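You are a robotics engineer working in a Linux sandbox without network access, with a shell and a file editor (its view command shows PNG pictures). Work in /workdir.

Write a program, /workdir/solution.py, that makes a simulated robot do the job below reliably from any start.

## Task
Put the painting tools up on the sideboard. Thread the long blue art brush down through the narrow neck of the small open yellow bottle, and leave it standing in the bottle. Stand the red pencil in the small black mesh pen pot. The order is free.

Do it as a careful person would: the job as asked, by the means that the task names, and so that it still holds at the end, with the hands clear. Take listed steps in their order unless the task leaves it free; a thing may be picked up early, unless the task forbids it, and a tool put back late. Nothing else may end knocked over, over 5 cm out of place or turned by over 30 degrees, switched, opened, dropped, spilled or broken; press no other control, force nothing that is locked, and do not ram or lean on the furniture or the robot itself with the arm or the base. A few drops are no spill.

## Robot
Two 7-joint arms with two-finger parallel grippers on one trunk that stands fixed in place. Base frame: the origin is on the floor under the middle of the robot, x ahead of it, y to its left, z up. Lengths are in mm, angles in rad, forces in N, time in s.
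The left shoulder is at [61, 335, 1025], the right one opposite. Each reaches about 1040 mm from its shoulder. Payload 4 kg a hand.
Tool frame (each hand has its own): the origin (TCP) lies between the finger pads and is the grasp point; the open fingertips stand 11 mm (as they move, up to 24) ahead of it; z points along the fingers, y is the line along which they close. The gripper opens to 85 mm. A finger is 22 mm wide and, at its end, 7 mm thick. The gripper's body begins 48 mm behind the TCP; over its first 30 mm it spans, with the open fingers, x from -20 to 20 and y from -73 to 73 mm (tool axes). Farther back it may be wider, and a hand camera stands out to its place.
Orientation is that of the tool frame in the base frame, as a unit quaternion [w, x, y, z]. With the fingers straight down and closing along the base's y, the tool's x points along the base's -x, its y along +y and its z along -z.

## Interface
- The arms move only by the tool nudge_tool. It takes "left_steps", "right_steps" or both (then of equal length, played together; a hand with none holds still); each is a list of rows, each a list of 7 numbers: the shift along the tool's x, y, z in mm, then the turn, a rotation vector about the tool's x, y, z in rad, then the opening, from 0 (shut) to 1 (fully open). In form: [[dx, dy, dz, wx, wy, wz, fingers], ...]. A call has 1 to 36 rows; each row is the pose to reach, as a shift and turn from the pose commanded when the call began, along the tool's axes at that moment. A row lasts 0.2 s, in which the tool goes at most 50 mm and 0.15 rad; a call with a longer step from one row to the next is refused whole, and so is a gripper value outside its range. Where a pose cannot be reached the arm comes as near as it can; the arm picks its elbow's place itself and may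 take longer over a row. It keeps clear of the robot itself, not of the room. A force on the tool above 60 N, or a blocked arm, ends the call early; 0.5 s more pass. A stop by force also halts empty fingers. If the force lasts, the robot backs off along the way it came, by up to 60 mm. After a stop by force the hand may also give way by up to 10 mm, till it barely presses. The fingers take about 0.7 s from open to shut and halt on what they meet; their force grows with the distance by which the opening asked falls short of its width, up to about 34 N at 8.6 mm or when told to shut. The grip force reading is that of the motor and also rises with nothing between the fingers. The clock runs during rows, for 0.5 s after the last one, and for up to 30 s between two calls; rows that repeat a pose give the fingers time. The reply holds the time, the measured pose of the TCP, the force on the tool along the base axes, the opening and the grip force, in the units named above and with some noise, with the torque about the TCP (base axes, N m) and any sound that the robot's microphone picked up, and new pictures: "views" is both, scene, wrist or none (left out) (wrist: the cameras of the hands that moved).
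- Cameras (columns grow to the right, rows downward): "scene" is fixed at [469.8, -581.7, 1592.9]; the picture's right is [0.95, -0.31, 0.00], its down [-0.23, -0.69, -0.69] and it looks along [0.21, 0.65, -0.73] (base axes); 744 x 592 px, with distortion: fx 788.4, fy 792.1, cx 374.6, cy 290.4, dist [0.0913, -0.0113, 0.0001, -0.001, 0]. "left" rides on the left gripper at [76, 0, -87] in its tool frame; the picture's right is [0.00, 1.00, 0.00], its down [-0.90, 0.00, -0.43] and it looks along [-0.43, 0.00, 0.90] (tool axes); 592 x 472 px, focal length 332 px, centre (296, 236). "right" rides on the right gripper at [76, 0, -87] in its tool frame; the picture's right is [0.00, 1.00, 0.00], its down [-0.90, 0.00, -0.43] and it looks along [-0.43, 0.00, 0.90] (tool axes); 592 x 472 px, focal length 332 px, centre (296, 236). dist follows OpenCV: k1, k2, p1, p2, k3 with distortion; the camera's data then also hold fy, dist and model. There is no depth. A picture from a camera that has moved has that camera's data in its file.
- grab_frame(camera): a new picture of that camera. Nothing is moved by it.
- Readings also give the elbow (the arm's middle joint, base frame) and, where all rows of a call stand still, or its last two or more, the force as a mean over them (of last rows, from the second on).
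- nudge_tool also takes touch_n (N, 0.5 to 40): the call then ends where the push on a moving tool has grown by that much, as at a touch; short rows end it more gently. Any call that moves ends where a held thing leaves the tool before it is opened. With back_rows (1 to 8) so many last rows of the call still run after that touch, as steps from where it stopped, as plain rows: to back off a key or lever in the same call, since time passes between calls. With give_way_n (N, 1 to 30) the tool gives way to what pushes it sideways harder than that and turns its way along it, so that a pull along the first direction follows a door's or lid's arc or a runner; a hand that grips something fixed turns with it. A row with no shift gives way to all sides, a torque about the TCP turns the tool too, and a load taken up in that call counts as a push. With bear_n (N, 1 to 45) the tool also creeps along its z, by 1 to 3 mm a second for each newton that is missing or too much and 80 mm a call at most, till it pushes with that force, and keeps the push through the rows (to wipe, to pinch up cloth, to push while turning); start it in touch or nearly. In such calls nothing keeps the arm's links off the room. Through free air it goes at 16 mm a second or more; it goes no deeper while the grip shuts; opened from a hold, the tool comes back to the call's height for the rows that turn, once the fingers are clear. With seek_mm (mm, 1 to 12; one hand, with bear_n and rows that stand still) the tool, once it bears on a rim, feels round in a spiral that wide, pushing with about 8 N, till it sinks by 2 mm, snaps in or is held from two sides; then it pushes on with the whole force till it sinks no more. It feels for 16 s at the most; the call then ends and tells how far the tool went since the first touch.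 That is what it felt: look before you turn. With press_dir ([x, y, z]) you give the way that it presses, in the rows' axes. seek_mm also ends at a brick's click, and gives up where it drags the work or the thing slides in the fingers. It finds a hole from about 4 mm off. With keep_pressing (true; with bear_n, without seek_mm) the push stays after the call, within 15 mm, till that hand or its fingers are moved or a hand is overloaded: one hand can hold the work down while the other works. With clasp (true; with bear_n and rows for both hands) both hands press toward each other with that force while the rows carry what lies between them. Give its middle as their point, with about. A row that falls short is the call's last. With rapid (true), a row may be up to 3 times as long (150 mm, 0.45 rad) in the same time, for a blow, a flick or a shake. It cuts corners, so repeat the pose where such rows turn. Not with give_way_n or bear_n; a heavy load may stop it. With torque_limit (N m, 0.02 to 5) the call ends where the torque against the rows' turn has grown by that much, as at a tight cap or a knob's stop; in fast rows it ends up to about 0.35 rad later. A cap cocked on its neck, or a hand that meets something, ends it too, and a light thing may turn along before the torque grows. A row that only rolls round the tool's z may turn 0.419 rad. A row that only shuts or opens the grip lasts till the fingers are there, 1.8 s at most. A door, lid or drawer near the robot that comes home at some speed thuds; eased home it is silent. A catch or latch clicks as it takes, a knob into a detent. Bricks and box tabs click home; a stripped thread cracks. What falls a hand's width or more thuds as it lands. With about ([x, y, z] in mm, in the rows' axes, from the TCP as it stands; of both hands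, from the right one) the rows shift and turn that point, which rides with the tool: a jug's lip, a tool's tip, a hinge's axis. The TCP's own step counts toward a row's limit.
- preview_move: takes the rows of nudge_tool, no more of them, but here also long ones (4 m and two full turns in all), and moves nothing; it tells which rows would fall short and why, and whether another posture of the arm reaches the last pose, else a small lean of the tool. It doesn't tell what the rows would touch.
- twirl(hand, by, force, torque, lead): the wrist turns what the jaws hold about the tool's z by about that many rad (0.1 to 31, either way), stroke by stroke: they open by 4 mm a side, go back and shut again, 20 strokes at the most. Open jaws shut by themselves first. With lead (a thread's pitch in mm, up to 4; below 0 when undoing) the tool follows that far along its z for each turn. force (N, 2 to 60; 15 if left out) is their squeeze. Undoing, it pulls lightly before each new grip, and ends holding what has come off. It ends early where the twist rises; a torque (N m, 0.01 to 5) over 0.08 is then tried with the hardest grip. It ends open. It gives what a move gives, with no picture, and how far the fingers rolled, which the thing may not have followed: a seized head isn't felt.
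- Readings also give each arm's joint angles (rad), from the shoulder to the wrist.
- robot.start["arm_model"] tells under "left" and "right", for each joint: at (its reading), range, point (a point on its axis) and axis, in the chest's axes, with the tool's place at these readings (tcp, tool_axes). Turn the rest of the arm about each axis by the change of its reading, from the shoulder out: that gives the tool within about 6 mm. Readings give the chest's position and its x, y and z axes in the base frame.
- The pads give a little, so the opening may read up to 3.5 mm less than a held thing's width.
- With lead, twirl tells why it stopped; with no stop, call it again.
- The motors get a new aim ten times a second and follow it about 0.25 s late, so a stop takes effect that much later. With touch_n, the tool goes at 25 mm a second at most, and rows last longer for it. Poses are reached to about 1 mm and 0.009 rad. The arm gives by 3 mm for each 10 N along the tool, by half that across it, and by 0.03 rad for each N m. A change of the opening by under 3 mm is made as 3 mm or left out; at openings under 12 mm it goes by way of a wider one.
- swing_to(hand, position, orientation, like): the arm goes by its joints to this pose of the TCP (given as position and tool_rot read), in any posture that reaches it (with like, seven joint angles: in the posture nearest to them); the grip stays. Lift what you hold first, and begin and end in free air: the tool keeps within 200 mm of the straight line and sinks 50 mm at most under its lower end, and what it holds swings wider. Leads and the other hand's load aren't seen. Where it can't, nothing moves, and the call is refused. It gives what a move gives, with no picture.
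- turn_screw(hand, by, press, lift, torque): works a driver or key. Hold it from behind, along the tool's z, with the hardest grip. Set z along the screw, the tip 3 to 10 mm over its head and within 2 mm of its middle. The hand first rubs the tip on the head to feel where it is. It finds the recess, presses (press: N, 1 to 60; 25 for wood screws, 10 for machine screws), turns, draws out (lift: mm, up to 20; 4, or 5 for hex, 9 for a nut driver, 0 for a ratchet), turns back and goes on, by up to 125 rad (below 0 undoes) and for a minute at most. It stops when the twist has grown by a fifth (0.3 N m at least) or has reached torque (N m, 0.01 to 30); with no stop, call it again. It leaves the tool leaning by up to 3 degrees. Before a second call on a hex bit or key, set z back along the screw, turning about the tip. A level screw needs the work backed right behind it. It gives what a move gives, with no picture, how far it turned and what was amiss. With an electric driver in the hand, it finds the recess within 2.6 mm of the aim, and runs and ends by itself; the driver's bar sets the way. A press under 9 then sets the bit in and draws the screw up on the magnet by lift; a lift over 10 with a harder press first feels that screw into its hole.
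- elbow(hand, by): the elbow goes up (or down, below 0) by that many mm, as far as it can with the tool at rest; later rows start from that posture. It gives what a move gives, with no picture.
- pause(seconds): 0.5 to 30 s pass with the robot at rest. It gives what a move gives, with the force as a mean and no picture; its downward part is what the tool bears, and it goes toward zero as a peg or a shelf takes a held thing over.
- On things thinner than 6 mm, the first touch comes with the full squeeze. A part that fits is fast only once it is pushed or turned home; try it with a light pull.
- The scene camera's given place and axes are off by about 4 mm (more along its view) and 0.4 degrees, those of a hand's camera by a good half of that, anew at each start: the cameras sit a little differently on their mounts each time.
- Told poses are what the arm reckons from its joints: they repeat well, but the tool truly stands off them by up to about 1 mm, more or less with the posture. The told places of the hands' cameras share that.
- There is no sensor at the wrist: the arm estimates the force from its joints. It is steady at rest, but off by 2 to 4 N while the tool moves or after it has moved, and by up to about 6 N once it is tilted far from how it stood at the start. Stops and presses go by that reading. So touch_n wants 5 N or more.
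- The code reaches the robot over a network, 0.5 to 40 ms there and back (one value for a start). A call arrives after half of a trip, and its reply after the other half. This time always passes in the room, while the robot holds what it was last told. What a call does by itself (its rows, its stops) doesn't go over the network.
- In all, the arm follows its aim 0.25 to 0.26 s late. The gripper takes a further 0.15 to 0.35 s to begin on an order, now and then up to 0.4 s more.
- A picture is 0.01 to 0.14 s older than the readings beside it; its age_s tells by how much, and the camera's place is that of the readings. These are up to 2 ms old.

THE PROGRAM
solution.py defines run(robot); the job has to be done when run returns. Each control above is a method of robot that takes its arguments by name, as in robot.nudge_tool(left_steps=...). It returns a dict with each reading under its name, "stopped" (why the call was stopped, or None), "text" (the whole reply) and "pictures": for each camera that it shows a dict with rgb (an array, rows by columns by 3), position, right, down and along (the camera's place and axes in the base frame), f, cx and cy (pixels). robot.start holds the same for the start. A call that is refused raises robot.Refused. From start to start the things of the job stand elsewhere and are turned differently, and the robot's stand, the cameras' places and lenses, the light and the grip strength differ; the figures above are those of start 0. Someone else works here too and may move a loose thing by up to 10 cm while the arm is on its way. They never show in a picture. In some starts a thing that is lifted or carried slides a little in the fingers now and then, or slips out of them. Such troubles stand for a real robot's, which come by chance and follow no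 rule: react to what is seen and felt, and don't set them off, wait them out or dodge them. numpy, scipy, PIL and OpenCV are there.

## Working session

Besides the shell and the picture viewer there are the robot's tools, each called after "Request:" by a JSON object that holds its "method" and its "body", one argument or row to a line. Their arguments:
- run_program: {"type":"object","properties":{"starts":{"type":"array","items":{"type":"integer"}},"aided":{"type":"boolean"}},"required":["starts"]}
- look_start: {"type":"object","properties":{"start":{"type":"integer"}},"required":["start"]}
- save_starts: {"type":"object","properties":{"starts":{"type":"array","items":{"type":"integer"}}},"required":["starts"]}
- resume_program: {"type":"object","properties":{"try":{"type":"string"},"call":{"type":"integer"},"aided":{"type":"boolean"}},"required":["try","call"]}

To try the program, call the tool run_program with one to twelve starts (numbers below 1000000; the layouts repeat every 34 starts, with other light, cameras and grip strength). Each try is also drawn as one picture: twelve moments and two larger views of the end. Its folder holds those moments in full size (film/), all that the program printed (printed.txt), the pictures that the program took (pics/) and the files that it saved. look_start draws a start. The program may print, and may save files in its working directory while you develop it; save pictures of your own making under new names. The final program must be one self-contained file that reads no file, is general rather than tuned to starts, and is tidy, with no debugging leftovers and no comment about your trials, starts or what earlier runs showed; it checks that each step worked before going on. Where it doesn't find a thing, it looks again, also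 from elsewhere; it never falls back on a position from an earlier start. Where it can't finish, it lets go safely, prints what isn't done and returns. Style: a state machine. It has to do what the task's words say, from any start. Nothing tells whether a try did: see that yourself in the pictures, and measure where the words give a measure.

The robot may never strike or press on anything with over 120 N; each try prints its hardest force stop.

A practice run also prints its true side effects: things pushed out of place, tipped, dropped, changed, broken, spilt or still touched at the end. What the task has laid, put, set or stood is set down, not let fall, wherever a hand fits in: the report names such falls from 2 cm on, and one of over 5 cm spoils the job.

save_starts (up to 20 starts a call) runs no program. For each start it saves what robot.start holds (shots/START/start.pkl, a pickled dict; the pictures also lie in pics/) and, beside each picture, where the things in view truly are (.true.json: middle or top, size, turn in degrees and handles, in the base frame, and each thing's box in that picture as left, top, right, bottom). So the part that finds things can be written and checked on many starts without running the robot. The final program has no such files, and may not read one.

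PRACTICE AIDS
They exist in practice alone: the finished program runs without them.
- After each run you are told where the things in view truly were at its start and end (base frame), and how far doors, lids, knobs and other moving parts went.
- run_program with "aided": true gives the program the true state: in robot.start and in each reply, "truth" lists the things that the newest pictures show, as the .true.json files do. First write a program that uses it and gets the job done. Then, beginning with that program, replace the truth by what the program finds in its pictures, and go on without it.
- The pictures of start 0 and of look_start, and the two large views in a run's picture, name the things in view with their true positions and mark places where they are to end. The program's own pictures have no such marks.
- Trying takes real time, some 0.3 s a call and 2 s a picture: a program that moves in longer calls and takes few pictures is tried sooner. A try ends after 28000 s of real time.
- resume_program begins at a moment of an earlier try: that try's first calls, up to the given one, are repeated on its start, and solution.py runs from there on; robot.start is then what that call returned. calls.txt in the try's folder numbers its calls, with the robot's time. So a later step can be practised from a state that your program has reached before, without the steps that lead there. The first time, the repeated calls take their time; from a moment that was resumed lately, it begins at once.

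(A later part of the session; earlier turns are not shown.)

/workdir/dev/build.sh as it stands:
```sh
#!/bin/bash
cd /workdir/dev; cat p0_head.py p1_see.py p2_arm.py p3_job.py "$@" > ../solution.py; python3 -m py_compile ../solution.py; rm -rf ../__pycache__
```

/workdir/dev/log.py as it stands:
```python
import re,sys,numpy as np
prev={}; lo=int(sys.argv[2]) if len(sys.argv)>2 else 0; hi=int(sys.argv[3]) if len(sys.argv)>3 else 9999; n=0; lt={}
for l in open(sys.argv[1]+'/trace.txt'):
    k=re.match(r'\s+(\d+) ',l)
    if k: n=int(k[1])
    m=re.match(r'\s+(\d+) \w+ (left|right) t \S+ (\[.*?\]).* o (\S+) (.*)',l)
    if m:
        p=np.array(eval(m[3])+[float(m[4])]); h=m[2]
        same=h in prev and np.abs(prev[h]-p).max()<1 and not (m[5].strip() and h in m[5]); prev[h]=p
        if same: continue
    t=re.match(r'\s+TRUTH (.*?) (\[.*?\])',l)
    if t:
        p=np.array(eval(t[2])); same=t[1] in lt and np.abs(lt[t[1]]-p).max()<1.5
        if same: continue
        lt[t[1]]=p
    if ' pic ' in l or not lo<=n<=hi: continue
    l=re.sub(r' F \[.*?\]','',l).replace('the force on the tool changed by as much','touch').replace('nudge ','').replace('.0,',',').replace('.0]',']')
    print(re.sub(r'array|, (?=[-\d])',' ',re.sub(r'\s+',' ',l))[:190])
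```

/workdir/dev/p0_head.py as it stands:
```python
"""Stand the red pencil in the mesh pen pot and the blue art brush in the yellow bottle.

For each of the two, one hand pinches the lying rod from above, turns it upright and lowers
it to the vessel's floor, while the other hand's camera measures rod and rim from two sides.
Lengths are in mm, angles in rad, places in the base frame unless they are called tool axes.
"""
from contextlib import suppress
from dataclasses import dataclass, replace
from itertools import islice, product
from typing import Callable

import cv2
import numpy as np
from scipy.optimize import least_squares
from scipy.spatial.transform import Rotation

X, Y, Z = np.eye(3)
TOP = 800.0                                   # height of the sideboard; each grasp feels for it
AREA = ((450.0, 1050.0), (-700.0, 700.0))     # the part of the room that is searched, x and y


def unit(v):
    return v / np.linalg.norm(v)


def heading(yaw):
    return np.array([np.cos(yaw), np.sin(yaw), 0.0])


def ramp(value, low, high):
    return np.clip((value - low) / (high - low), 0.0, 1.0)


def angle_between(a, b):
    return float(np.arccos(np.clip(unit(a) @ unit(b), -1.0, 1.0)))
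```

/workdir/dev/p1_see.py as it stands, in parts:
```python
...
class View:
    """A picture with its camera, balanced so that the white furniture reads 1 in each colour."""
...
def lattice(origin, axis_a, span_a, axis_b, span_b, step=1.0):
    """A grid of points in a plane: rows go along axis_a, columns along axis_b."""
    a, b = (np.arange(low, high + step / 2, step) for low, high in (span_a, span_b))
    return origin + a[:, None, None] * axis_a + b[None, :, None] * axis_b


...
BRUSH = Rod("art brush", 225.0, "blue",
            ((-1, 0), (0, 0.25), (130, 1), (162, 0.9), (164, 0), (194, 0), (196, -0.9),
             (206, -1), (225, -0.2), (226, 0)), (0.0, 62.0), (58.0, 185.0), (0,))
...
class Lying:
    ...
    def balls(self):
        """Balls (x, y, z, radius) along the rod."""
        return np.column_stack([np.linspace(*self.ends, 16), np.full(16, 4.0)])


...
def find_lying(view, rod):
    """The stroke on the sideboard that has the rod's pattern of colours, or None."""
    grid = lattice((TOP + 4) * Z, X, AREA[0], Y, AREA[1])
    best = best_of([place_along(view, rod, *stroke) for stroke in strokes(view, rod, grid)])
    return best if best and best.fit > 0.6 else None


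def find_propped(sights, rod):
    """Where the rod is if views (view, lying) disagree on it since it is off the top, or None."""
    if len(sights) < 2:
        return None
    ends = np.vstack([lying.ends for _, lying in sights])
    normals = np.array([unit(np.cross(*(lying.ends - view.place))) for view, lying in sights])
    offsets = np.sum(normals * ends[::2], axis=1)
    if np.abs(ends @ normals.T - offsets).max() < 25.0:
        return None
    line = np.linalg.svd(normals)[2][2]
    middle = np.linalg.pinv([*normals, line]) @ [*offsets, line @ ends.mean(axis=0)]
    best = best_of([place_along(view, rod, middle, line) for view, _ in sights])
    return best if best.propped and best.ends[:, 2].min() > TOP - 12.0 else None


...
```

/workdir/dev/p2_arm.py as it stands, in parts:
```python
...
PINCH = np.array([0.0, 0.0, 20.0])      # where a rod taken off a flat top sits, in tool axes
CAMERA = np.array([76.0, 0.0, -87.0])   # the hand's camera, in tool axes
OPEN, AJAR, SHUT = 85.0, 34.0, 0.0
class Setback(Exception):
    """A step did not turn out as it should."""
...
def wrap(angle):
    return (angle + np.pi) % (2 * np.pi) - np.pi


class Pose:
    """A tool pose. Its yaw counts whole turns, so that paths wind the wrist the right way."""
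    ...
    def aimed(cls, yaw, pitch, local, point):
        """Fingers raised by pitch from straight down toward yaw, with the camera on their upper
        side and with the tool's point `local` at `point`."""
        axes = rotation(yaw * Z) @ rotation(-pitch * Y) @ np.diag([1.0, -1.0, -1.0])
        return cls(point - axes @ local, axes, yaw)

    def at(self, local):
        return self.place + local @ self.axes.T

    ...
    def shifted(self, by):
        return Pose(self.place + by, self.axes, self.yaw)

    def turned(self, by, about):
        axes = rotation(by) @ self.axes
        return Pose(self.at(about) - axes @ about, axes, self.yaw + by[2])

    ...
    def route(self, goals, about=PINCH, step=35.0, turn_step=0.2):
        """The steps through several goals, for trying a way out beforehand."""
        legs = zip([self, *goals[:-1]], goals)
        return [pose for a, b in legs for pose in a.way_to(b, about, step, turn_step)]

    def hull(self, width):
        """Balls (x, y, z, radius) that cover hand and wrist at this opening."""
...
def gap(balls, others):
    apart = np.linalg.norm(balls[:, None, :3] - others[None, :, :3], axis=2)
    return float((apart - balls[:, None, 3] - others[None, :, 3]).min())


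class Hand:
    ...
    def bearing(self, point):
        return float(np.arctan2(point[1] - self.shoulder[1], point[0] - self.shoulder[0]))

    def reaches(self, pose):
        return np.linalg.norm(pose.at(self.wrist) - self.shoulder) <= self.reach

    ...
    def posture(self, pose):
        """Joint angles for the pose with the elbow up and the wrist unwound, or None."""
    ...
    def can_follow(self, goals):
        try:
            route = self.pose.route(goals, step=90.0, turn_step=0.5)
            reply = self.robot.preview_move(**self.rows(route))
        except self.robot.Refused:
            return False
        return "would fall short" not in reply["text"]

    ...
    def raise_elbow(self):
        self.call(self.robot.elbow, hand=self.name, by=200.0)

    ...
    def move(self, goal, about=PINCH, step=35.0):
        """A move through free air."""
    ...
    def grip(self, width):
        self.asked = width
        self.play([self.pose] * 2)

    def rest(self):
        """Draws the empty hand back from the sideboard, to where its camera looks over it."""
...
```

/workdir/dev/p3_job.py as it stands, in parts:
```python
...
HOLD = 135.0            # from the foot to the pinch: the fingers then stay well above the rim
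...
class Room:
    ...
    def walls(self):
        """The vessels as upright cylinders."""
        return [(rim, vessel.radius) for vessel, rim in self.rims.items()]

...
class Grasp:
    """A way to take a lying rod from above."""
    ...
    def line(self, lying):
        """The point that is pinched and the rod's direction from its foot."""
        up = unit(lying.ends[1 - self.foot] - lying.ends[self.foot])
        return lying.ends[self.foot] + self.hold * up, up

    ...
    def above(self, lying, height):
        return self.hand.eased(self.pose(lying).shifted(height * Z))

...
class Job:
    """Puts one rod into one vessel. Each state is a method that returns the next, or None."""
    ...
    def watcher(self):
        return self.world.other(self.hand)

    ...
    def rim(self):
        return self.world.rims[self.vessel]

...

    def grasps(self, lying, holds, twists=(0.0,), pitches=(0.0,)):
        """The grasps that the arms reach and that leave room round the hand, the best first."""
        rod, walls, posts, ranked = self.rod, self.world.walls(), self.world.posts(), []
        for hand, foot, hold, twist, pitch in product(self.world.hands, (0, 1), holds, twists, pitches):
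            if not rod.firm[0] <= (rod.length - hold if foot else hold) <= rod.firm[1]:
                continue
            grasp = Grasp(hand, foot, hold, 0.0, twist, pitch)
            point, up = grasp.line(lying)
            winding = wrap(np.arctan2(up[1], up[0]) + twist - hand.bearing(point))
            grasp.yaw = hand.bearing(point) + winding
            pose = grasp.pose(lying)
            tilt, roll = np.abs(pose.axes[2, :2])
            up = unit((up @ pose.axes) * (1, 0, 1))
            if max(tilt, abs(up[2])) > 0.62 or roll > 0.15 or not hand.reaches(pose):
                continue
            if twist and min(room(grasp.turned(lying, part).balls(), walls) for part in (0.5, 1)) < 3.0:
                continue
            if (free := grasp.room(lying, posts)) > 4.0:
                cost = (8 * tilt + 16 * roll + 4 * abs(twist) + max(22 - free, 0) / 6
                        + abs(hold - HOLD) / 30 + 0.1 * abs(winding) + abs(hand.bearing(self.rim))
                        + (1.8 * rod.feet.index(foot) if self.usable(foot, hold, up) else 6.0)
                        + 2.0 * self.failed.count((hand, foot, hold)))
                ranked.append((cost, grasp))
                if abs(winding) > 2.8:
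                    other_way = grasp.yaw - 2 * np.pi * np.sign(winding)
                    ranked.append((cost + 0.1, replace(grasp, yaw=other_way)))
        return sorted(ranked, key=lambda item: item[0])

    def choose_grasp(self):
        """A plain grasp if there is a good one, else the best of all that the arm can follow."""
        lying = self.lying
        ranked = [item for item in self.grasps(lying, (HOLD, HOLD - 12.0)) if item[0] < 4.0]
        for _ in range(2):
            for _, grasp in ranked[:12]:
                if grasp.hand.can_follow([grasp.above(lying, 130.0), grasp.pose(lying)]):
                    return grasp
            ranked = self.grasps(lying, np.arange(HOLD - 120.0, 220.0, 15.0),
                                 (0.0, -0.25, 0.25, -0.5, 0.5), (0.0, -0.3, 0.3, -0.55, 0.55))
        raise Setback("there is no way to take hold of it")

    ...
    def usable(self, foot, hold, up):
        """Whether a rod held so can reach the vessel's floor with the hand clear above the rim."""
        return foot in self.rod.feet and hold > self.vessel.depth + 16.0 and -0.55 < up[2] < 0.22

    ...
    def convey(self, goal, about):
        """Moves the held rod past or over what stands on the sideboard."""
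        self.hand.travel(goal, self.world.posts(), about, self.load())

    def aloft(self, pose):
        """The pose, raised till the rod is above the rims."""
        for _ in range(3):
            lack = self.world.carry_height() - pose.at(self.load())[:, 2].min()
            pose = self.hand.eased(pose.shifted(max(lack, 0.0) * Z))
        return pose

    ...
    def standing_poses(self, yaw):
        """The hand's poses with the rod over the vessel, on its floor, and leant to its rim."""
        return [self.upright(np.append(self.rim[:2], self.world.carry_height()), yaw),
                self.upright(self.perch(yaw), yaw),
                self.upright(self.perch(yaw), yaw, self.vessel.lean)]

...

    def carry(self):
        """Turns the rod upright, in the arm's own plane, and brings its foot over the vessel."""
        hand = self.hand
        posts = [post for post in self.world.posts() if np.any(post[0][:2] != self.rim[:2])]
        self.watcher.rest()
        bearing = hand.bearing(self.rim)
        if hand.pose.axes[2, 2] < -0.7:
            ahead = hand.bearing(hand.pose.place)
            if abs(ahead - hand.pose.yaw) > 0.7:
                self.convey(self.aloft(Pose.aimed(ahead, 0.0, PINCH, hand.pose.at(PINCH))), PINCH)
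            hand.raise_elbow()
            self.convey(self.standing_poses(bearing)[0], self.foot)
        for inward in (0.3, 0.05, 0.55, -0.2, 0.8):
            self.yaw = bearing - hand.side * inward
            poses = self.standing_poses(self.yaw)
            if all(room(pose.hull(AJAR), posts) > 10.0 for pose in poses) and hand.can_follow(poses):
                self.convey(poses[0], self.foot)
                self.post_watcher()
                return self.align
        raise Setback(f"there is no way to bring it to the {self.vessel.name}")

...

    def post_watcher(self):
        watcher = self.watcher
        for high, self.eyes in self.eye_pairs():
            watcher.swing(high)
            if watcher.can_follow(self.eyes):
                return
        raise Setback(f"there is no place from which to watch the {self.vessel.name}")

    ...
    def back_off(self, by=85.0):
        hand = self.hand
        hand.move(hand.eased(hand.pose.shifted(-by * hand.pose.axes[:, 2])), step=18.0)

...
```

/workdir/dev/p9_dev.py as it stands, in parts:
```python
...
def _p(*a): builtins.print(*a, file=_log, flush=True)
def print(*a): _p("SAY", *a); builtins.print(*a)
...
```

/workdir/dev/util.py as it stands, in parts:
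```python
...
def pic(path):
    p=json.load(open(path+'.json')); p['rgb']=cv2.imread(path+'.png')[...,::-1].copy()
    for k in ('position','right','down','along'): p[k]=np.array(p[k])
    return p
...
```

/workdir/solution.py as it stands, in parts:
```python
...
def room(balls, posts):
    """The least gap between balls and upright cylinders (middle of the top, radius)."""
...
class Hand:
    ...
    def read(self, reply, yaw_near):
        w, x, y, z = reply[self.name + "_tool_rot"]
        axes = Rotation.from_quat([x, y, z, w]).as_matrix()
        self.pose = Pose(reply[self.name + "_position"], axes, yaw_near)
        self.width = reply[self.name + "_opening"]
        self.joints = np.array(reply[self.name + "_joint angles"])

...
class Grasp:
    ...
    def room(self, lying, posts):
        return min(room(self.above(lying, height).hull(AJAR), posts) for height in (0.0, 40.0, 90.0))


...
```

```bash
cd /workdir/dev && sed -i 's/best.ends\[:, 2\].min() > TOP - 12.0/best.ends[:, 2].min() > TOP - 30.0/' p1_see.py && ./build.sh p9_dev.py; python3 - <<'E'
import sys; sys.path.insert(0,'/workdir/dev')
from util import pic
exec(open('/workdir/solution.py').read().split('# ---- DEV ONLY')[0])
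P='/workdir/runs/012_start45/pics/'
for names in (['110_left','111_scene','107_right'],['110_left','111_scene'],['110_left','107_right']):
    V=[View(pic(P+n)) for n in names]
    s=[(v,l) for v in V if (l:=find_lying(v,BRUSH))]
    print([(l.ends[:,:2].round().tolist(),round(l.fit,2)) for v,l in s])
    r=find_propped(s,BRUSH); print(r and (r.ends.round(), r.fit, room(r.balls(),[(np.array([720,-80,894.]),21)])))
E
```

```text
[([[831.0, -33.0], [621.0, -113.0]], 0.84), ([[695.0, 15.0], [916.0, -27.0]], 0.93), ([[967.0, -9.0], [742.0, -17.0]], 0.75)]
(array([[724., -68., 890.],
       [910.,  -3., 782.]]), 0.979919970035553, -7.516911377565407)
[([[831.0, -33.0], [621.0, -113.0]], 0.84), ([[695.0, 15.0], [916.0, -27.0]], 0.93)]
(array([[725., -69., 888.],
       [911.,  -4., 780.]]), 0.9782659411430359, -10.084785343526391)
[([[831.0, -33.0], [621.0, -113.0]], 0.84), ([[967.0, -9.0], [742.0, -17.0]], 0.75)]
(array([[716., -71., 902.],
       [902.,  -6., 795.]]), 0.9385184049606323, -2.8205088827272675)
```

Request:
{"method": "resume_program", "body": {
  "try": "012_start45",
  "call": 86,
  "aided": true
}}

```text
start 45: the program ran to its end; ended at 299 s after 110 calls; force stops 0; side effects: none; picture: runs/013_start45/film.png
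truly, at the start (base frame, mm): pencil middle [680.0, -220.0, 804.0], turned 0.0 degrees; pen pot middle [750.0, -320.0, 849.0], turned 0.0 degrees; art brush middle [700.0, 70.0, 805.0], turned 0.0 degrees; gum bottle middle [720.0, -80.0, 847.0], turned 0.0 degrees
truly, at the end (base frame, mm): pencil middle [734.0, -321.0, 874.0], turned -1.0 degrees; pen pot middle [750.0, -320.0, 849.0], turned 0.0 degrees; art brush middle [728.0, -88.0, 916.0], turned -44.0 degrees; gum bottle middle [719.0, -80.0, 847.0], turned 0.0 degrees; rubber stamp middle [640.0, 360.0, 839.0], turned -80.0 degrees; index card middle [620.0, 200.0, 800.0], turned -86.0 degrees; spray bottle trigger middle [844.0, -506.0, 1025.0], turned to -0.0 degrees (shut 0.0, open 20.0); sponge middle [630.0, -500.0, 816.0]; ink pad middle [790.0, 360.0, 808.0], turned -90.0 degrees
truly, parts that move: top sideboard drawer slides from 0 (shut) to 308 (open) mm: 0 at the start, 0 to 0 on the way, 0 at the end; right sideboard door turns from 0 (shut) to 108 (open) degrees: 0 at the start, 0 to 0 on the way, 0 at the end; middle sideboard drawer slides from 0 (shut) to 308 (open) mm: 0 at the start, 0 to 0 on the way, 0 at the end; spray bottle trigger turns from 0 (shut) to 20 (open) degrees: -0 at the start, -0 to -0 on the way, -0 at the end
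Done: the pencil stands in the pen pot.
Done: the art brush stands in the yellow bottle.
```

```bash
cd /workdir && python3 dev/sum.py runs/013*; python3 dev/log.py runs/013_start45 1 75 | sed 's/ q \[.*\] el \[[^]]*\]//' | cut -c1-130 | grep -v "find_lying\|standing_fit" | head -70
```

```text
013_start45 loc (0.88) loc app des app des pin {29 art brush moved [  8 -10   3]} lif lay PICK PUT (1.00) chk (1.00) chk (1.00)
     t 297.3 n 110 elbow 334 382 1139 q5 1.7 [('pen', '118', '[802.0, 947.0]'), ('art', '96', '[803.0, 1028.0]')]
STATE art brush locate 
 find_propped None 
STATE art brush approach 
 8 left t 142.7 [509.8 275.2 1160.1] o 84.7 
 8 right t 142.7 [803.2 -97.7 951.9] o 84.7 
 find_propped None 
STATE art brush descend 
 12 right t 144.8 [800.4 -88.3 868.7] o 33.8 
 15 right t 147.0 [783.2 -98.7 951.7] o 33.8 
STATE art brush approach 
 17 right t 149.4 [823.2 -75.6 952.6] o 85.1 
 find_propped None 
STATE art brush descend 
 21 right t 152.0 [822.9 -74.7 867] o 34.6 
STATE art brush pinch 
 24 right t 153.8 [823.8 -75 835.5] o 34.6 
 25 right t 156.8 [823.7 -75.1 825.5] o 34.6 stopped in row 12 (right hand): touch as was asked; the 
 26 right t 157.7 [823.6 -74.9 826.8] o 34.6 
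 lying_fit 0.9710305318863108 
 29 right t 159.8 [823.5 -74.8 826.8] o 8.0 
 TRUTH art brush [792 -111 806] 49.0 153 [799 813] 
STATE art brush lift 
 30 right t 161.1 [823.5 -75.3 851.8] o 8.0 
 TRUTH art brush [792 -111 830] 49.0 153 [822 838] 
 31 right t 163.8 [820.2 -78.6 1046.8] o 8.0 
 TRUTH art brush [792 -111 1017] 49.0 150 [988 1045] 
STATE art brush lay_down 
 35 right t 166.5 [753.7 53.7 1035.3] o 8.0 
 TRUTH art brush [721 21 1009] 45.0 152 [990 1028] 
 36 right t 174.2 [754.6 54.8 947.6] o 8.0 
 TRUTH art brush [722 22 923] 45.0 153 [909 938] 
 37 right t 181.9 [754.9 55.2 859.6] o 8.0 
 TRUTH art brush [721 22 837] 45.0 153 [828 847] 
 38 right t 185.8 [755.4 54.7 826.5] o 8.0 stopped in row 17 (right hand): touch as was asked; the 
 TRUTH art brush [721 20 806] 46.0 154 [799 813] 
 39 right t 186.7 [755 54.7 828.1] o 8.0 
 40 right t 188.0 [755 54.7 828.2] o 33.4 
 TRUTH art brush [721 20 803] 46.0 162 [792 814] 
 41 right t 189.7 [736.1 35.1 908.1] o 33.4 
STATE art brush locate 
 42 right t 192.4 [734.4 34.4 1098.5] o 33.4 
 43 right t 194.8 [733.7 34.2 1099.8] o 85.1 
 44 swing right t 199.8 [509.9 -275.5 1160.4] o 85.1 
 find_propped None 
STATE art brush approach 
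 49 left t 205.1 [731.9 40.4 953.3] o 84.7 
 find_propped None 
STATE art brush descend 
 53 left t 208.0 [733.1 38.3 868.4] o 34.6 
STATE art brush pinch 
 56 left t 210.0 [733.6 37.7 836.8] o 34.6 
 57 left t 213.7 [733.1 37.4 824.4] o 34.6 stopped in row 16 (left hand): touch as was asked; the 
 58 left t 214.6 [733.3 37.5 825.7] o 34.6 
 61 left t 216.8 [733.3 37.5 825.7] o 9.1 
 TRUTH art brush [719 22 803] 46.0 166 [792 814] 
STATE art brush lift 
 62 left t 218.2 [733 38.1 850.5] o 9.1 
 TRUTH art brush [720 22 828] 46.0 165 [814 841] 
 63 left t 220.9 [729.3 37.3 1027.2] o 9.1 
 TRUTH art brush [721 23 1002] 46.0 155 [970 1034] 
STATE art brush carry 
 64 left t 223.6 [730.6 40.4 1027.8] o 9.1 
 TRUTH art brush [716 46 1002] -23.0 163 [973 1032] 
 66 left t 227.9 [706.7 -77.6 1065.5] o 9.1 
 TRUTH art brush [725 -90 1046] 150.0 87 [933 1158] 
 68 left t 229.2 [712.3 -72 1064.8] o 9.1 
 TRUTH art brush [727 -90 1045] 125.0 87 [932 1157] 
 69 swing right t 238.0 [603.6 -210.5 1089.4] o 85.1 
STATE art brush align 
 72 right t 240.0 [602.7 -210.1 1034.9] o 85.1 
```

```bash
cd /workdir/dev && cat > p7_prop.py <<'E'

# ---- DEV ONLY: props each rod on its vessel once
_lift7 = Job.lift
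def lift7(self):
    r = _lift7(self)
    if getattr(self, "was_propped", False): return r
    self.was_propped = True
    rng = np.random.default_rng(int(abs(self.hand.pose.place.sum() * 1000)))
    hand = self.hand; reach = rng.uniform(185, 205) if self.rod is BRUSH else 158.0
    alpha = np.arcsin((self.vessel.height + 1) / reach)
    yaw = hand.bearing(self.rim) + rng.uniform(-1.5, 1.5)
    R = 14.0 if self.rod is BRUSH else 40.0
    low = np.append(self.rim[:2], TOP + 4) - (R + reach * np.cos(alpha)) * heading(yaw)
    while low[0] < 570: 
        yaw += 0.1 * np.sign(yaw); low = np.append(self.rim[:2], TOP + 4) - (R + reach * np.cos(alpha)) * heading(yaw)
    pose = Pose.aimed(yaw, alpha, self.foot, low)
    _p("PROP", yaw, low)
    self.convey(self.aloft(pose), PINCH); hand.move(pose.shifted(2 * Z), step=12.0)
    hand.grip(16.0); hand.grip(AJAR); self.back_off()
    return self.locate
Job.lift = lift7
E
./build.sh p9_dev.py p7_prop.py
```

```text
(no output)
```

Request:
{"method": "run_program", "body": {
  "starts": [46,47,48,49,50],
  "aided": true
}}

```text
start 46: the program ran to its end; ended at 273 s after 189 calls; force stops 0; side effects: none; picture: runs/014_start46/film.png
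truly, at the start (base frame, mm): pencil middle [680.0, -70.0, 804.0], turned 0.0 degrees; pen pot middle [750.0, -170.0, 849.0], turned 0.0 degrees; art brush middle [700.0, 220.0, 805.0], turned 0.0 degrees; gum bottle middle [720.0, 70.0, 847.0], turned 0.0 degrees; sponge middle [630.0, -350.0, 816.0]
truly, at the end (base frame, mm): pencil middle [750.0, -186.0, 876.0], turned -85.0 degrees; pen pot middle [750.0, -170.0, 849.0], turned 0.0 degrees; art brush middle [726.0, 63.0, 916.0], turned -31.0 degrees; gum bottle middle [719.0, 71.0, 847.0], turned 0.0 degrees; spray bottle trigger middle [844.0, -356.0, 1025.0], turned to -0.0 degrees (shut 0.0, open 20.0); sponge middle [629.0, -350.0, 816.0]; index card middle [618.0, 358.0, 800.0], turned -84.0 degrees; rubber stamp middle [640.0, 510.0, 839.0], turned -80.0 degrees; spray bottle middle [850.0, -320.0, 935.0], turned 80.0 degrees
truly, parts that move: spray bottle trigger turns from 0 (shut) to 20 (open) degrees: -0 at the start, -0 to -0 on the way, -0 at the end; top sideboard drawer slides from 0 (shut) to 308 (open) mm: 0 at the start, 0 to 0 on the way, 0 at the end; right sideboard door turns from 0 (shut) to 108 (open) degrees: 0 at the start, 0 to 0 on the way, 0 at the end; parcel scale tare button slides from 0 (shut) to 2 (open) mm: -0 at the start, -0 to -0 on the way, -0 at the end; middle sideboard drawer slides from 0 (shut) to 308 (open) mm: 0 at the start, 0 to 0 on the way, 0 at the end
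The pencil: it left the fingers.
Done: the pencil stands in the pen pot.
Done: the art brush stands in the yellow bottle.

start 47: the program ran to its end; ended at 276 s after 183 calls; force stops 0; side effects: none; picture: runs/014_start47/film.png
truly, at the start (base frame, mm): pencil middle [680.0, -120.0, 804.0], turned 0.0 degrees; pen pot middle [750.0, -220.0, 849.0], turned 0.0 degrees; art brush middle [700.0, 170.0, 805.0], turned 0.0 degrees; gum bottle middle [720.0, 20.0, 847.0], turned 0.0 degrees; index card middle [620.0, 300.0, 800.0], turned -86.0 degrees
truly, at the end (base frame, mm): pencil middle [777.0, -205.0, 889.0], turned 31.0 degrees; pen pot middle [750.0, -220.0, 849.0], turned 0.0 degrees; art brush middle [728.0, 12.0, 913.0], turned -40.0 degrees; gum bottle middle [720.0, 21.0, 847.0], turned 0.0 degrees; index card middle [620.0, 300.0, 800.0], turned -86.0 degrees; spray bottle trigger middle [844.0, -406.0, 1025.0], turned to -0.0 degrees (shut 0.0, open 20.0); sponge middle [630.0, -400.0, 816.0]; rubber stamp middle [640.0, 460.0, 839.0], turned -80.0 degrees; spray bottle middle [850.0, -370.0, 935.0], turned 80.0 degrees
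truly, parts that move: spray bottle trigger turns from 0 (shut) to 20 (open) degrees: -0 at the start, -0 to -0 on the way, -0 at the end; top sideboard drawer slides from 0 (shut) to 308 (open) mm: 0 at the start, 0 to 0 on the way, 0 at the end; right sideboard door turns from 0 (shut) to 108 (open) degrees: 0 at the start, 0 to 0 on the way, 0 at the end; middle sideboard drawer slides from 0 (shut) to 308 (open) mm: 0 at the start, 0 to 0 on the way, 0 at the end
Done: the pencil stands in the pen pot.
Done: the art brush stands in the yellow bottle.

start 48: the program ran to its end; ended at 287 s after 204 calls; force stops 0; side effects: none; picture: runs/014_start48/film.png
truly, at the start (base frame, mm): pencil middle [680.0, -120.0, 804.0], turned 0.0 degrees; pen pot middle [750.0, -220.0, 849.0], turned 0.0 degrees; art brush middle [700.0, 170.0, 805.0], turned 0.0 degrees; gum bottle middle [720.0, 20.0, 847.0], turned 0.0 degrees; index card middle [620.0, 300.0, 800.0], turned -86.0 degrees
truly, at the end (base frame, mm): pencil middle [778.0, -207.0, 889.0], turned 24.0 degrees; pen pot middle [750.0, -220.0, 849.0], turned 0.0 degrees; art brush middle [728.0, 14.0, 916.0], turned -36.0 degrees; gum bottle middle [719.0, 20.0, 847.0], turned 0.0 degrees; index card middle [620.0, 300.0, 800.0], turned -86.0 degrees; spray bottle trigger middle [844.0, -406.0, 1025.0], turned to -0.0 degrees (shut 0.0, open 20.0); sponge middle [630.0, -400.0, 816.0]; rubber stamp middle [640.0, 460.0, 839.0], turned -80.0 degrees; spray bottle middle [850.0, -370.0, 935.0], turned 80.0 degrees
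truly, parts that move: spray bottle trigger turns from 0 (shut) to 20 (open) degrees: -0 at the start, -0 to -0 on the way, -0 at the end; top sideboard drawer slides from 0 (shut) to 308 (open) mm: 0 at the start, 0 to 0 on the way, 0 at the end; right sideboard door turns from 0 (shut) to 108 (open) degrees: 0 at the start, 0 to 0 on the way, 0 at the end; middle sideboard drawer slides from 0 (shut) to 308 (open) mm: 0 at the start, 0 to 0 on the way, 0 at the end
Done: the pencil stands in the pen pot.
Done: the art brush stands in the yellow bottle.

start 49: the program ran to its end; ended at 273 s after 184 calls; force stops 0; side effects: none; picture: runs/014_start49/film.png
truly, at the start (base frame, mm): pencil middle [680.0, -120.0, 804.0], turned 0.0 degrees; pen pot middle [750.0, -220.0, 849.0], turned 0.0 degrees; art brush middle [700.0, 170.0, 805.0], turned 0.0 degrees; gum bottle middle [720.0, 20.0, 847.0], turned 0.0 degrees; index card middle [620.0, 300.0, 800.0], turned -86.0 degrees
truly, at the end (base frame, mm): pencil middle [779.0, -208.0, 889.0], turned 24.0 degrees; pen pot middle [750.0, -220.0, 849.0], turned 0.0 degrees; art brush middle [729.0, 26.0, 913.0], turned 38.0 degrees; gum bottle middle [719.0, 19.0, 847.0], turned 0.0 degrees; index card middle [620.0, 300.0, 800.0], turned -86.0 degrees; spray bottle trigger middle [844.0, -406.0, 1025.0], turned to -0.0 degrees (shut 0.0, open 20.0); sponge middle [630.0, -400.0, 816.0]; rubber stamp middle [640.0, 460.0, 839.0], turned -80.0 degrees; spray bottle middle [850.0, -370.0, 935.0], turned 80.0 degrees
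truly, parts that move: spray bottle trigger turns from 0 (shut) to 20 (open) degrees: -0 at the start, -0 to -0 on the way, -0 at the end; top sideboard drawer slides from 0 (shut) to 308 (open) mm: 0 at the start, 0 to 0 on the way, 0 at the end; right sideboard door turns from 0 (shut) to 108 (open) degrees: 0 at the start, 0 to 0 on the way, 0 at the end; middle sideboard drawer slides from 0 (shut) to 308 (open) mm: 0 at the start, 0 to 0 on the way, 0 at the end
Done: the pencil stands in the pen pot.
Done: the art brush stands in the yellow bottle.

start 50: the program ran to its end; ended at 344 s after 245 calls; force stops 0; side effects: none; picture: runs/014_start50/film.png
truly, at the start (base frame, mm): pencil middle [680.0, -120.0, 804.0], turned 0.0 degrees; pen pot middle [750.0, -220.0, 849.0], turned 0.0 degrees; art brush middle [700.0, 170.0, 805.0], turned 0.0 degrees; gum bottle middle [720.0, 20.0, 847.0], turned 0.0 degrees; sponge middle [630.0, -400.0, 816.0]
truly, at the end (base frame, mm): pencil middle [777.0, -207.0, 889.0], turned -156.0 degrees; pen pot middle [749.0, -220.0, 849.0], turned 1.0 degrees; art brush middle [729.0, 28.0, 913.0], turned 53.0 degrees; gum bottle middle [719.0, 19.0, 847.0], turned 0.0 degrees; index card middle [620.0, 300.0, 800.0], turned -86.0 degrees; spray bottle trigger middle [844.0, -406.0, 1025.0], turned to -0.0 degrees (shut 0.0, open 20.0); sponge middle [630.0, -400.0, 816.0]; rubber stamp middle [640.0, 460.0, 839.0], turned -80.0 degrees; spray bottle middle [850.0, -370.0, 935.0], turned 80.0 degrees
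truly, parts that move: spray bottle trigger turns from 0 (shut) to 20 (open) degrees: -0 at the start, -0 to -0 on the way, -0 at the end; top sideboard drawer slides from 0 (shut) to 308 (open) mm: 0 at the start, 0 to 0 on the way, 0 at the end; right sideboard door turns from 0 (shut) to 108 (open) degrees: 0 at the start, 0 to 0 on the way, 0 at the end; middle sideboard drawer slides from 0 (shut) to 308 (open) mm: 0 at the start, 0 to 0 on the way, 0 at the end
The pencil: it left the fingers.
The art brush: it left the fingers.
Done: the pencil stands in the pen pot.
Done: the art brush stands in the yellow bottle.
```

```bash
cd /workdir && python3 dev/sum.py runs/014* | grep -v "^   "; for s in 46 47 48 49 50; do echo == $s; awk '/PROP/{f=1} /TRUTH (pencil|art)/{last=$0} /STATE .* locate/{if(f==1){print last; f=2}} /find_propped \(/{print} /lying_fit/{if(f==2)print} /STATE .* lift/{f=0}' runs/014_start$s/trace.txt | cut -c1-140; done
```

```text
014_start46 PICK loc sea (0.38) app des pin lif car ali <72 SLIP> rec loc [[ 750 -186] z[803.0, 949.0]] (1.00) loc app des {91 art brush moved [ -2 -63  -1]} app des pin lif loc app des pin {140 art brush moved [9 0 0]} lif PUT (1.00) chk (1.00) chk (1.00)
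014_start47 loc app des pin {20 pencil moved [ 0 -5  0]} lif loc app des pin {47 pencil moved [ 5 -1  0]} lif PUT (0.92) PICK PICK PUT (1.00) chk (1.00) chk (1.00)
014_start48 loc app des pin {15 pencil moved [-10  50   0]} app des pin lif PICK PUT (0.96) PICK PICK PUT (1.00) chk (1.00) chk (1.00)
014_start49 PICK PICK PUT (0.96) PICK PICK PUT (1.00) chk (1.00) chk (1.00)
014_start50 loc app des {12 pencil moved [-62  39   0]} app des pin lif <36 SLIP> rec loc [[616 -88] z[798.0, 809.0]] app des pin lif loc (0.23) app des pin lif PUT (0.92) PICK <148 SLIP> rec loc [[728 173] z[800.0, 810.0]] app des pin lif PICK PUT (1.00) chk (1.00) chk (1.00)
== 46
      TRUTH pencil [723.0, -266.0, 804.0] -138.0 18 [799.0, 809.0]
       lying_fit 0.8840461273141639
      TRUTH art brush [669.0, 182.0, 804.0] -80.0 90 [797.0, 811.0]
       lying_fit 0.8942452173583605
== 47
      TRUTH pencil [703.0, -341.0, 804.0] -110.0 18 [799.0, 809.0]
       lying_fit 0.9098052017015328
       lying_fit 0.8809468953255857
      TRUTH art brush [724.0, 129.0, 805.0] -121.0 36 [797.0, 812.0]
== 48
      TRUTH pencil [627.0, -241.0, 804.0] 176.0 18 [799.0, 809.0]
       lying_fit 0.9558936509376617
      TRUTH art brush [613.0, 47.0, 803.0] -59.0 162 [792.0, 814.0]
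== 49
      TRUTH pencil [642.0, -271.0, 804.0] -138.0 54 [798.0, 809.0]
      TRUTH art brush [652.0, -79.0, 804.0] 27.0 108 [794.0, 813.0]
== 50
      TRUTH pencil [663.0, -214.0, 859.0] 179.0 63 [797.0, 920.0]
       find_propped ([[728.8, -212.0, 918.1], [600.8, -210.8, 803.2]], 0.99)
       find_propped ([[728.4, -212.2, 917.7], [600.5, -210.9, 802.7]], 0.99)
       lying_fit 0.9621400157106095
       lying_fit 0.9223940983502458
      TRUTH art brush [663.0, -100.0, 804.0] 34.0 108 [794.0, 813.0]
```

```bash
cd /workdir/dev && ./build.sh && awk 'length>100{print FILENAME": "FNR": "length": "$0}' p0_head.py p1_see.py p2_arm.py p3_job.py; python3 -m pyflakes ../solution.py 2>&1 | head; python3 -m pycodestyle --max-line-length=100 ../solution.py 2>&1 | head -5; wc -l ../solution.py
```

```text
p1_see.py: 308: 103:         band = lattice(root, along, (0, rod.length), np.cross(np.cross(ahead, side), along), (-20, 20))
p2_arm.py: 69: 104:             way.append(Pose(self.at(about) + part * shift - axes @ about, axes, self.yaw + part * spin))
p2_arm.py: 153: 101:             place, axes = model["point"][joint] + turn @ (place - model["point"][joint]), turn @ axes
p2_arm.py: 238: 103:         """A move that goes over the posts where hand or load (points in tool axes) would meet them."""
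p3_job.py: 50: 103:         return self.walls() + [(self.rims[vessel] + (rod.length - vessel.depth) * Z, 1.7 * vessel.bore)
p3_job.py: 86: 101:         return min(room(self.above(lying, height).hull(AJAR), posts) for height in (0.0, 40.0, 90.0))
p3_job.py: 185: 104:         for hand, foot, hold, twist, pitch in product(self.world.hands, (0, 1), holds, twists, pitches):
p3_job.py: 197: 104:             if twist and min(room(grasp.turned(lying, part).balls(), walls) for part in (0.5, 1)) < 3.0:
p3_job.py: 364: 101:             if all(room(pose.hull(AJAR), posts) > 10.0 for pose in poses) and hand.can_follow(poses):
p3_job.py: 375: 102:                                               ((1.65, 0.95), (1.45, 0.85), (1.9, 1.25), (2.2, 1.55))):
python3.13: No module named pyflakes
python3.13: No module named pycodestyle
1246 ../solution.py
```

```bash
cd /workdir/dev && python3 - <<'E'
def sub(f, a, b, n=1):
    s = open(f).read(); assert s.count(a) == n, (f, a, s.count(a)); open(f, 'w').write(s.replace(a, b))
sub('p1_see.py', '''        band = lattice(root, along, (0, rod.length), np.cross(np.cross(ahead, side), along), (-20, 20))
''', '''        across = np.cross(np.cross(ahead, side), along)
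        band = lattice(root, along, (0, rod.length), across, (-20, 20))
''')
sub('p2_arm.py', '''            way.append(Pose(self.at(about) + part * shift - axes @ about, axes, self.yaw + part * spin))
''', '''            place = self.at(about) + part * shift - axes @ about
            way.append(Pose(place, axes, self.yaw + part * spin))
''')
sub('p2_arm.py', '''            place, axes = model["point"][joint] + turn @ (place - model["point"][joint]), turn @ axes
''', '''            pivot = model["point"][joint]
            place, axes = pivot + turn @ (place - pivot), turn @ axes
''')
sub('p2_arm.py', '''"""A move that goes over the posts where hand or load (points in tool axes) would meet them."""''',
 '''"""A move that goes over any posts in the way of hand or load (points in tool axes)."""''')
sub('p3_job.py', '''        return self.walls() + [(self.rims[vessel] + (rod.length - vessel.depth) * Z, 1.7 * vessel.bore)
                               for vessel, rod in self.filled.items()]
''', '''        rods = [(self.rims[vessel] + (rod.length - vessel.depth) * Z, 1.7 * vessel.bore)
                for vessel, rod in self.filled.items()]
        return self.walls() + rods
''')
sub('p3_job.py', '''        return min(room(self.above(lying, height).hull(AJAR), posts) for height in (0.0, 40.0, 90.0))
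''', '''        return min(room(self.above(lying, height).hull(AJAR), posts) for height in (0, 40, 90))
''')
s = open('p3_job.py').read()
a = s.index('    def grasps(self'); b = s.index('    def choose_grasp')
s = s[:a] + '''    def cost(self, grasp, lying):
        """How awkward a grasp is; infinite where the arm is too short or the hand has no room."""
        hand, foot, hold = grasp.hand, grasp.foot, grasp.hold
        pose = grasp.pose(lying)
        tilt, roll = np.abs(pose.axes[2, :2])
        up = unit((grasp.line(lying)[1] @ pose.axes) * (1, 0, 1))
        if max(tilt, abs(up[2])) > 0.62 or roll > 0.15 or not hand.reaches(pose):
            return np.inf
        if grasp.twist and any(room(grasp.turned(lying, part).balls(), self.world.walls()) < 3.0
                               for part in (0.5, 1.0)):
            return np.inf
        if (free := grasp.room(lying, self.world.posts())) <= 4.0:
            return np.inf
        return (8 * tilt + 16 * roll + 4 * abs(grasp.twist) + max(22 - free, 0) / 6
                + abs(hold - HOLD) / 30 + abs(hand.bearing(self.rim))
                + (1.8 * self.rod.feet.index(foot) if self.usable(foot, hold, up) else 6.0)
                + 2.0 * self.failed.count((hand, foot, hold)))

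    def grasps(self, lying, holds, twists=(0.0,), pitches=(0.0,)):
        """The possible grasps, each as (cost, grasp), the best first."""
        rod, hands, ranked = self.rod, self.world.hands, []
        for hand, foot, hold, twist, pitch in product(hands, (0, 1), holds, twists, pitches):
            if not rod.firm[0] <= (rod.length - hold if foot else hold) <= rod.firm[1]:
                continue
            grasp = Grasp(hand, foot, hold, 0.0, twist, pitch)
            point, up = grasp.line(lying)
            winding = wrap(np.arctan2(up[1], up[0]) + twist - hand.bearing(point))
            grasp.yaw = hand.bearing(point) + winding
            if (cost := self.cost(grasp, lying) + 0.1 * abs(winding)) < np.inf:
                ranked.append((cost, grasp))
                if abs(winding) > 2.8:
                    other_way = grasp.yaw - 2 * np.pi * np.sign(winding)
                    ranked.append((cost + 0.1, replace(grasp, yaw=other_way)))
        return sorted(ranked, key=lambda item: item[0])

''' + s[b:]
a = s.index('    def carry(self'); b = s.index('    def post_watcher')
s = s[:a] + '''    def turn_upright(self):
        """Turns the rod into the arm's own plane, well over the sideboard, and stands it up."""
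        hand = self.hand
        ahead = hand.bearing(hand.pose.place)
        if abs(ahead - hand.pose.yaw) > 0.7:
            middle = self.foot + self.up * self.rod.length / 2
            place = hand.pose.at(middle)
            place[0] = np.mean([rim[0] for rim in self.world.rims.values()]) - 50.0
            self.convey(self.aloft(Pose.aimed(ahead, 0.0, middle, place)), middle)
        hand.raise_elbow()
        self.convey(self.standing_poses(hand.bearing(self.rim))[0], self.foot)

    def carry(self):
        """Brings the upright rod's foot over the vessel, and the other hand to watch it."""
        hand = self.hand
        self.watcher.rest()
        if hand.pose.axes[2, 2] < -0.7:
            self.turn_upright()
        posts = [post for post in self.world.posts() if np.any(post[0][:2] != self.rim[:2])]
        for inward in (0.3, 0.05, 0.55, -0.2, 0.8):
            self.yaw = hand.bearing(self.rim) - hand.side * inward
            poses = self.standing_poses(self.yaw)
            free = min(room(pose.hull(AJAR), posts) for pose in poses)
            if free > 10.0 and hand.can_follow(poses):
                self.convey(poses[0], self.foot)
                self.post_watcher()
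                return self.align
        raise Setback(f"there is no way to bring it to the {self.vessel.name}")

    def eye_pairs(self):
        """Pairs of poses from which the other hand sees the rim, clear of hand and vessels."""
        posts = self.world.posts()
        avoid = np.vstack([pose.hull(AJAR) for pose in self.standing_poses(self.yaw)])
        sights = ((310.0, 0.58), (300.0, 0.8), (380.0, 0.8))                # distance and dip
        sides = ((1.65, 0.95), (1.45, 0.85), (1.9, 1.25), (2.2, 1.55))      # turns from the hand
        for (distance, dip), turns in product(sights, sides):
            aim = CAMERA + distance * np.array([-np.sin(0.27), 0.0, np.cos(0.27)])
            eyes = [Pose.aimed(self.yaw + self.hand.side * turn, np.pi / 2 - dip + 0.27, aim,
                               self.rim + 35.0 * Z) for turn in turns]
            high = eyes[0].shifted(max(TOP + 290.0 - eyes[0].place[2], 0.0) * Z)
            balls = np.vstack([pose.hull(OPEN) for pose in high.route(eyes)])
            if (room(balls, posts) > 25.0 and gap(balls, avoid) > 25.0
                    and all(self.watcher.posture(pose) is not None for pose in (high, *eyes))):
                yield high, eyes

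''' + s[b:]
open('p3_job.py', 'w').write(s)
E
./build.sh p9_dev.py; awk 'length>100{print FILENAME": "FNR": "length}' p0_head.py p1_see.py p2_arm.py p3_job.py; python3 t_grasp.py 1
```

```text
art brush {'ok': 20, 'lay': 5} max s 0.8
pencil {'ok': 22, 'lay': 3} max s 0.7
```

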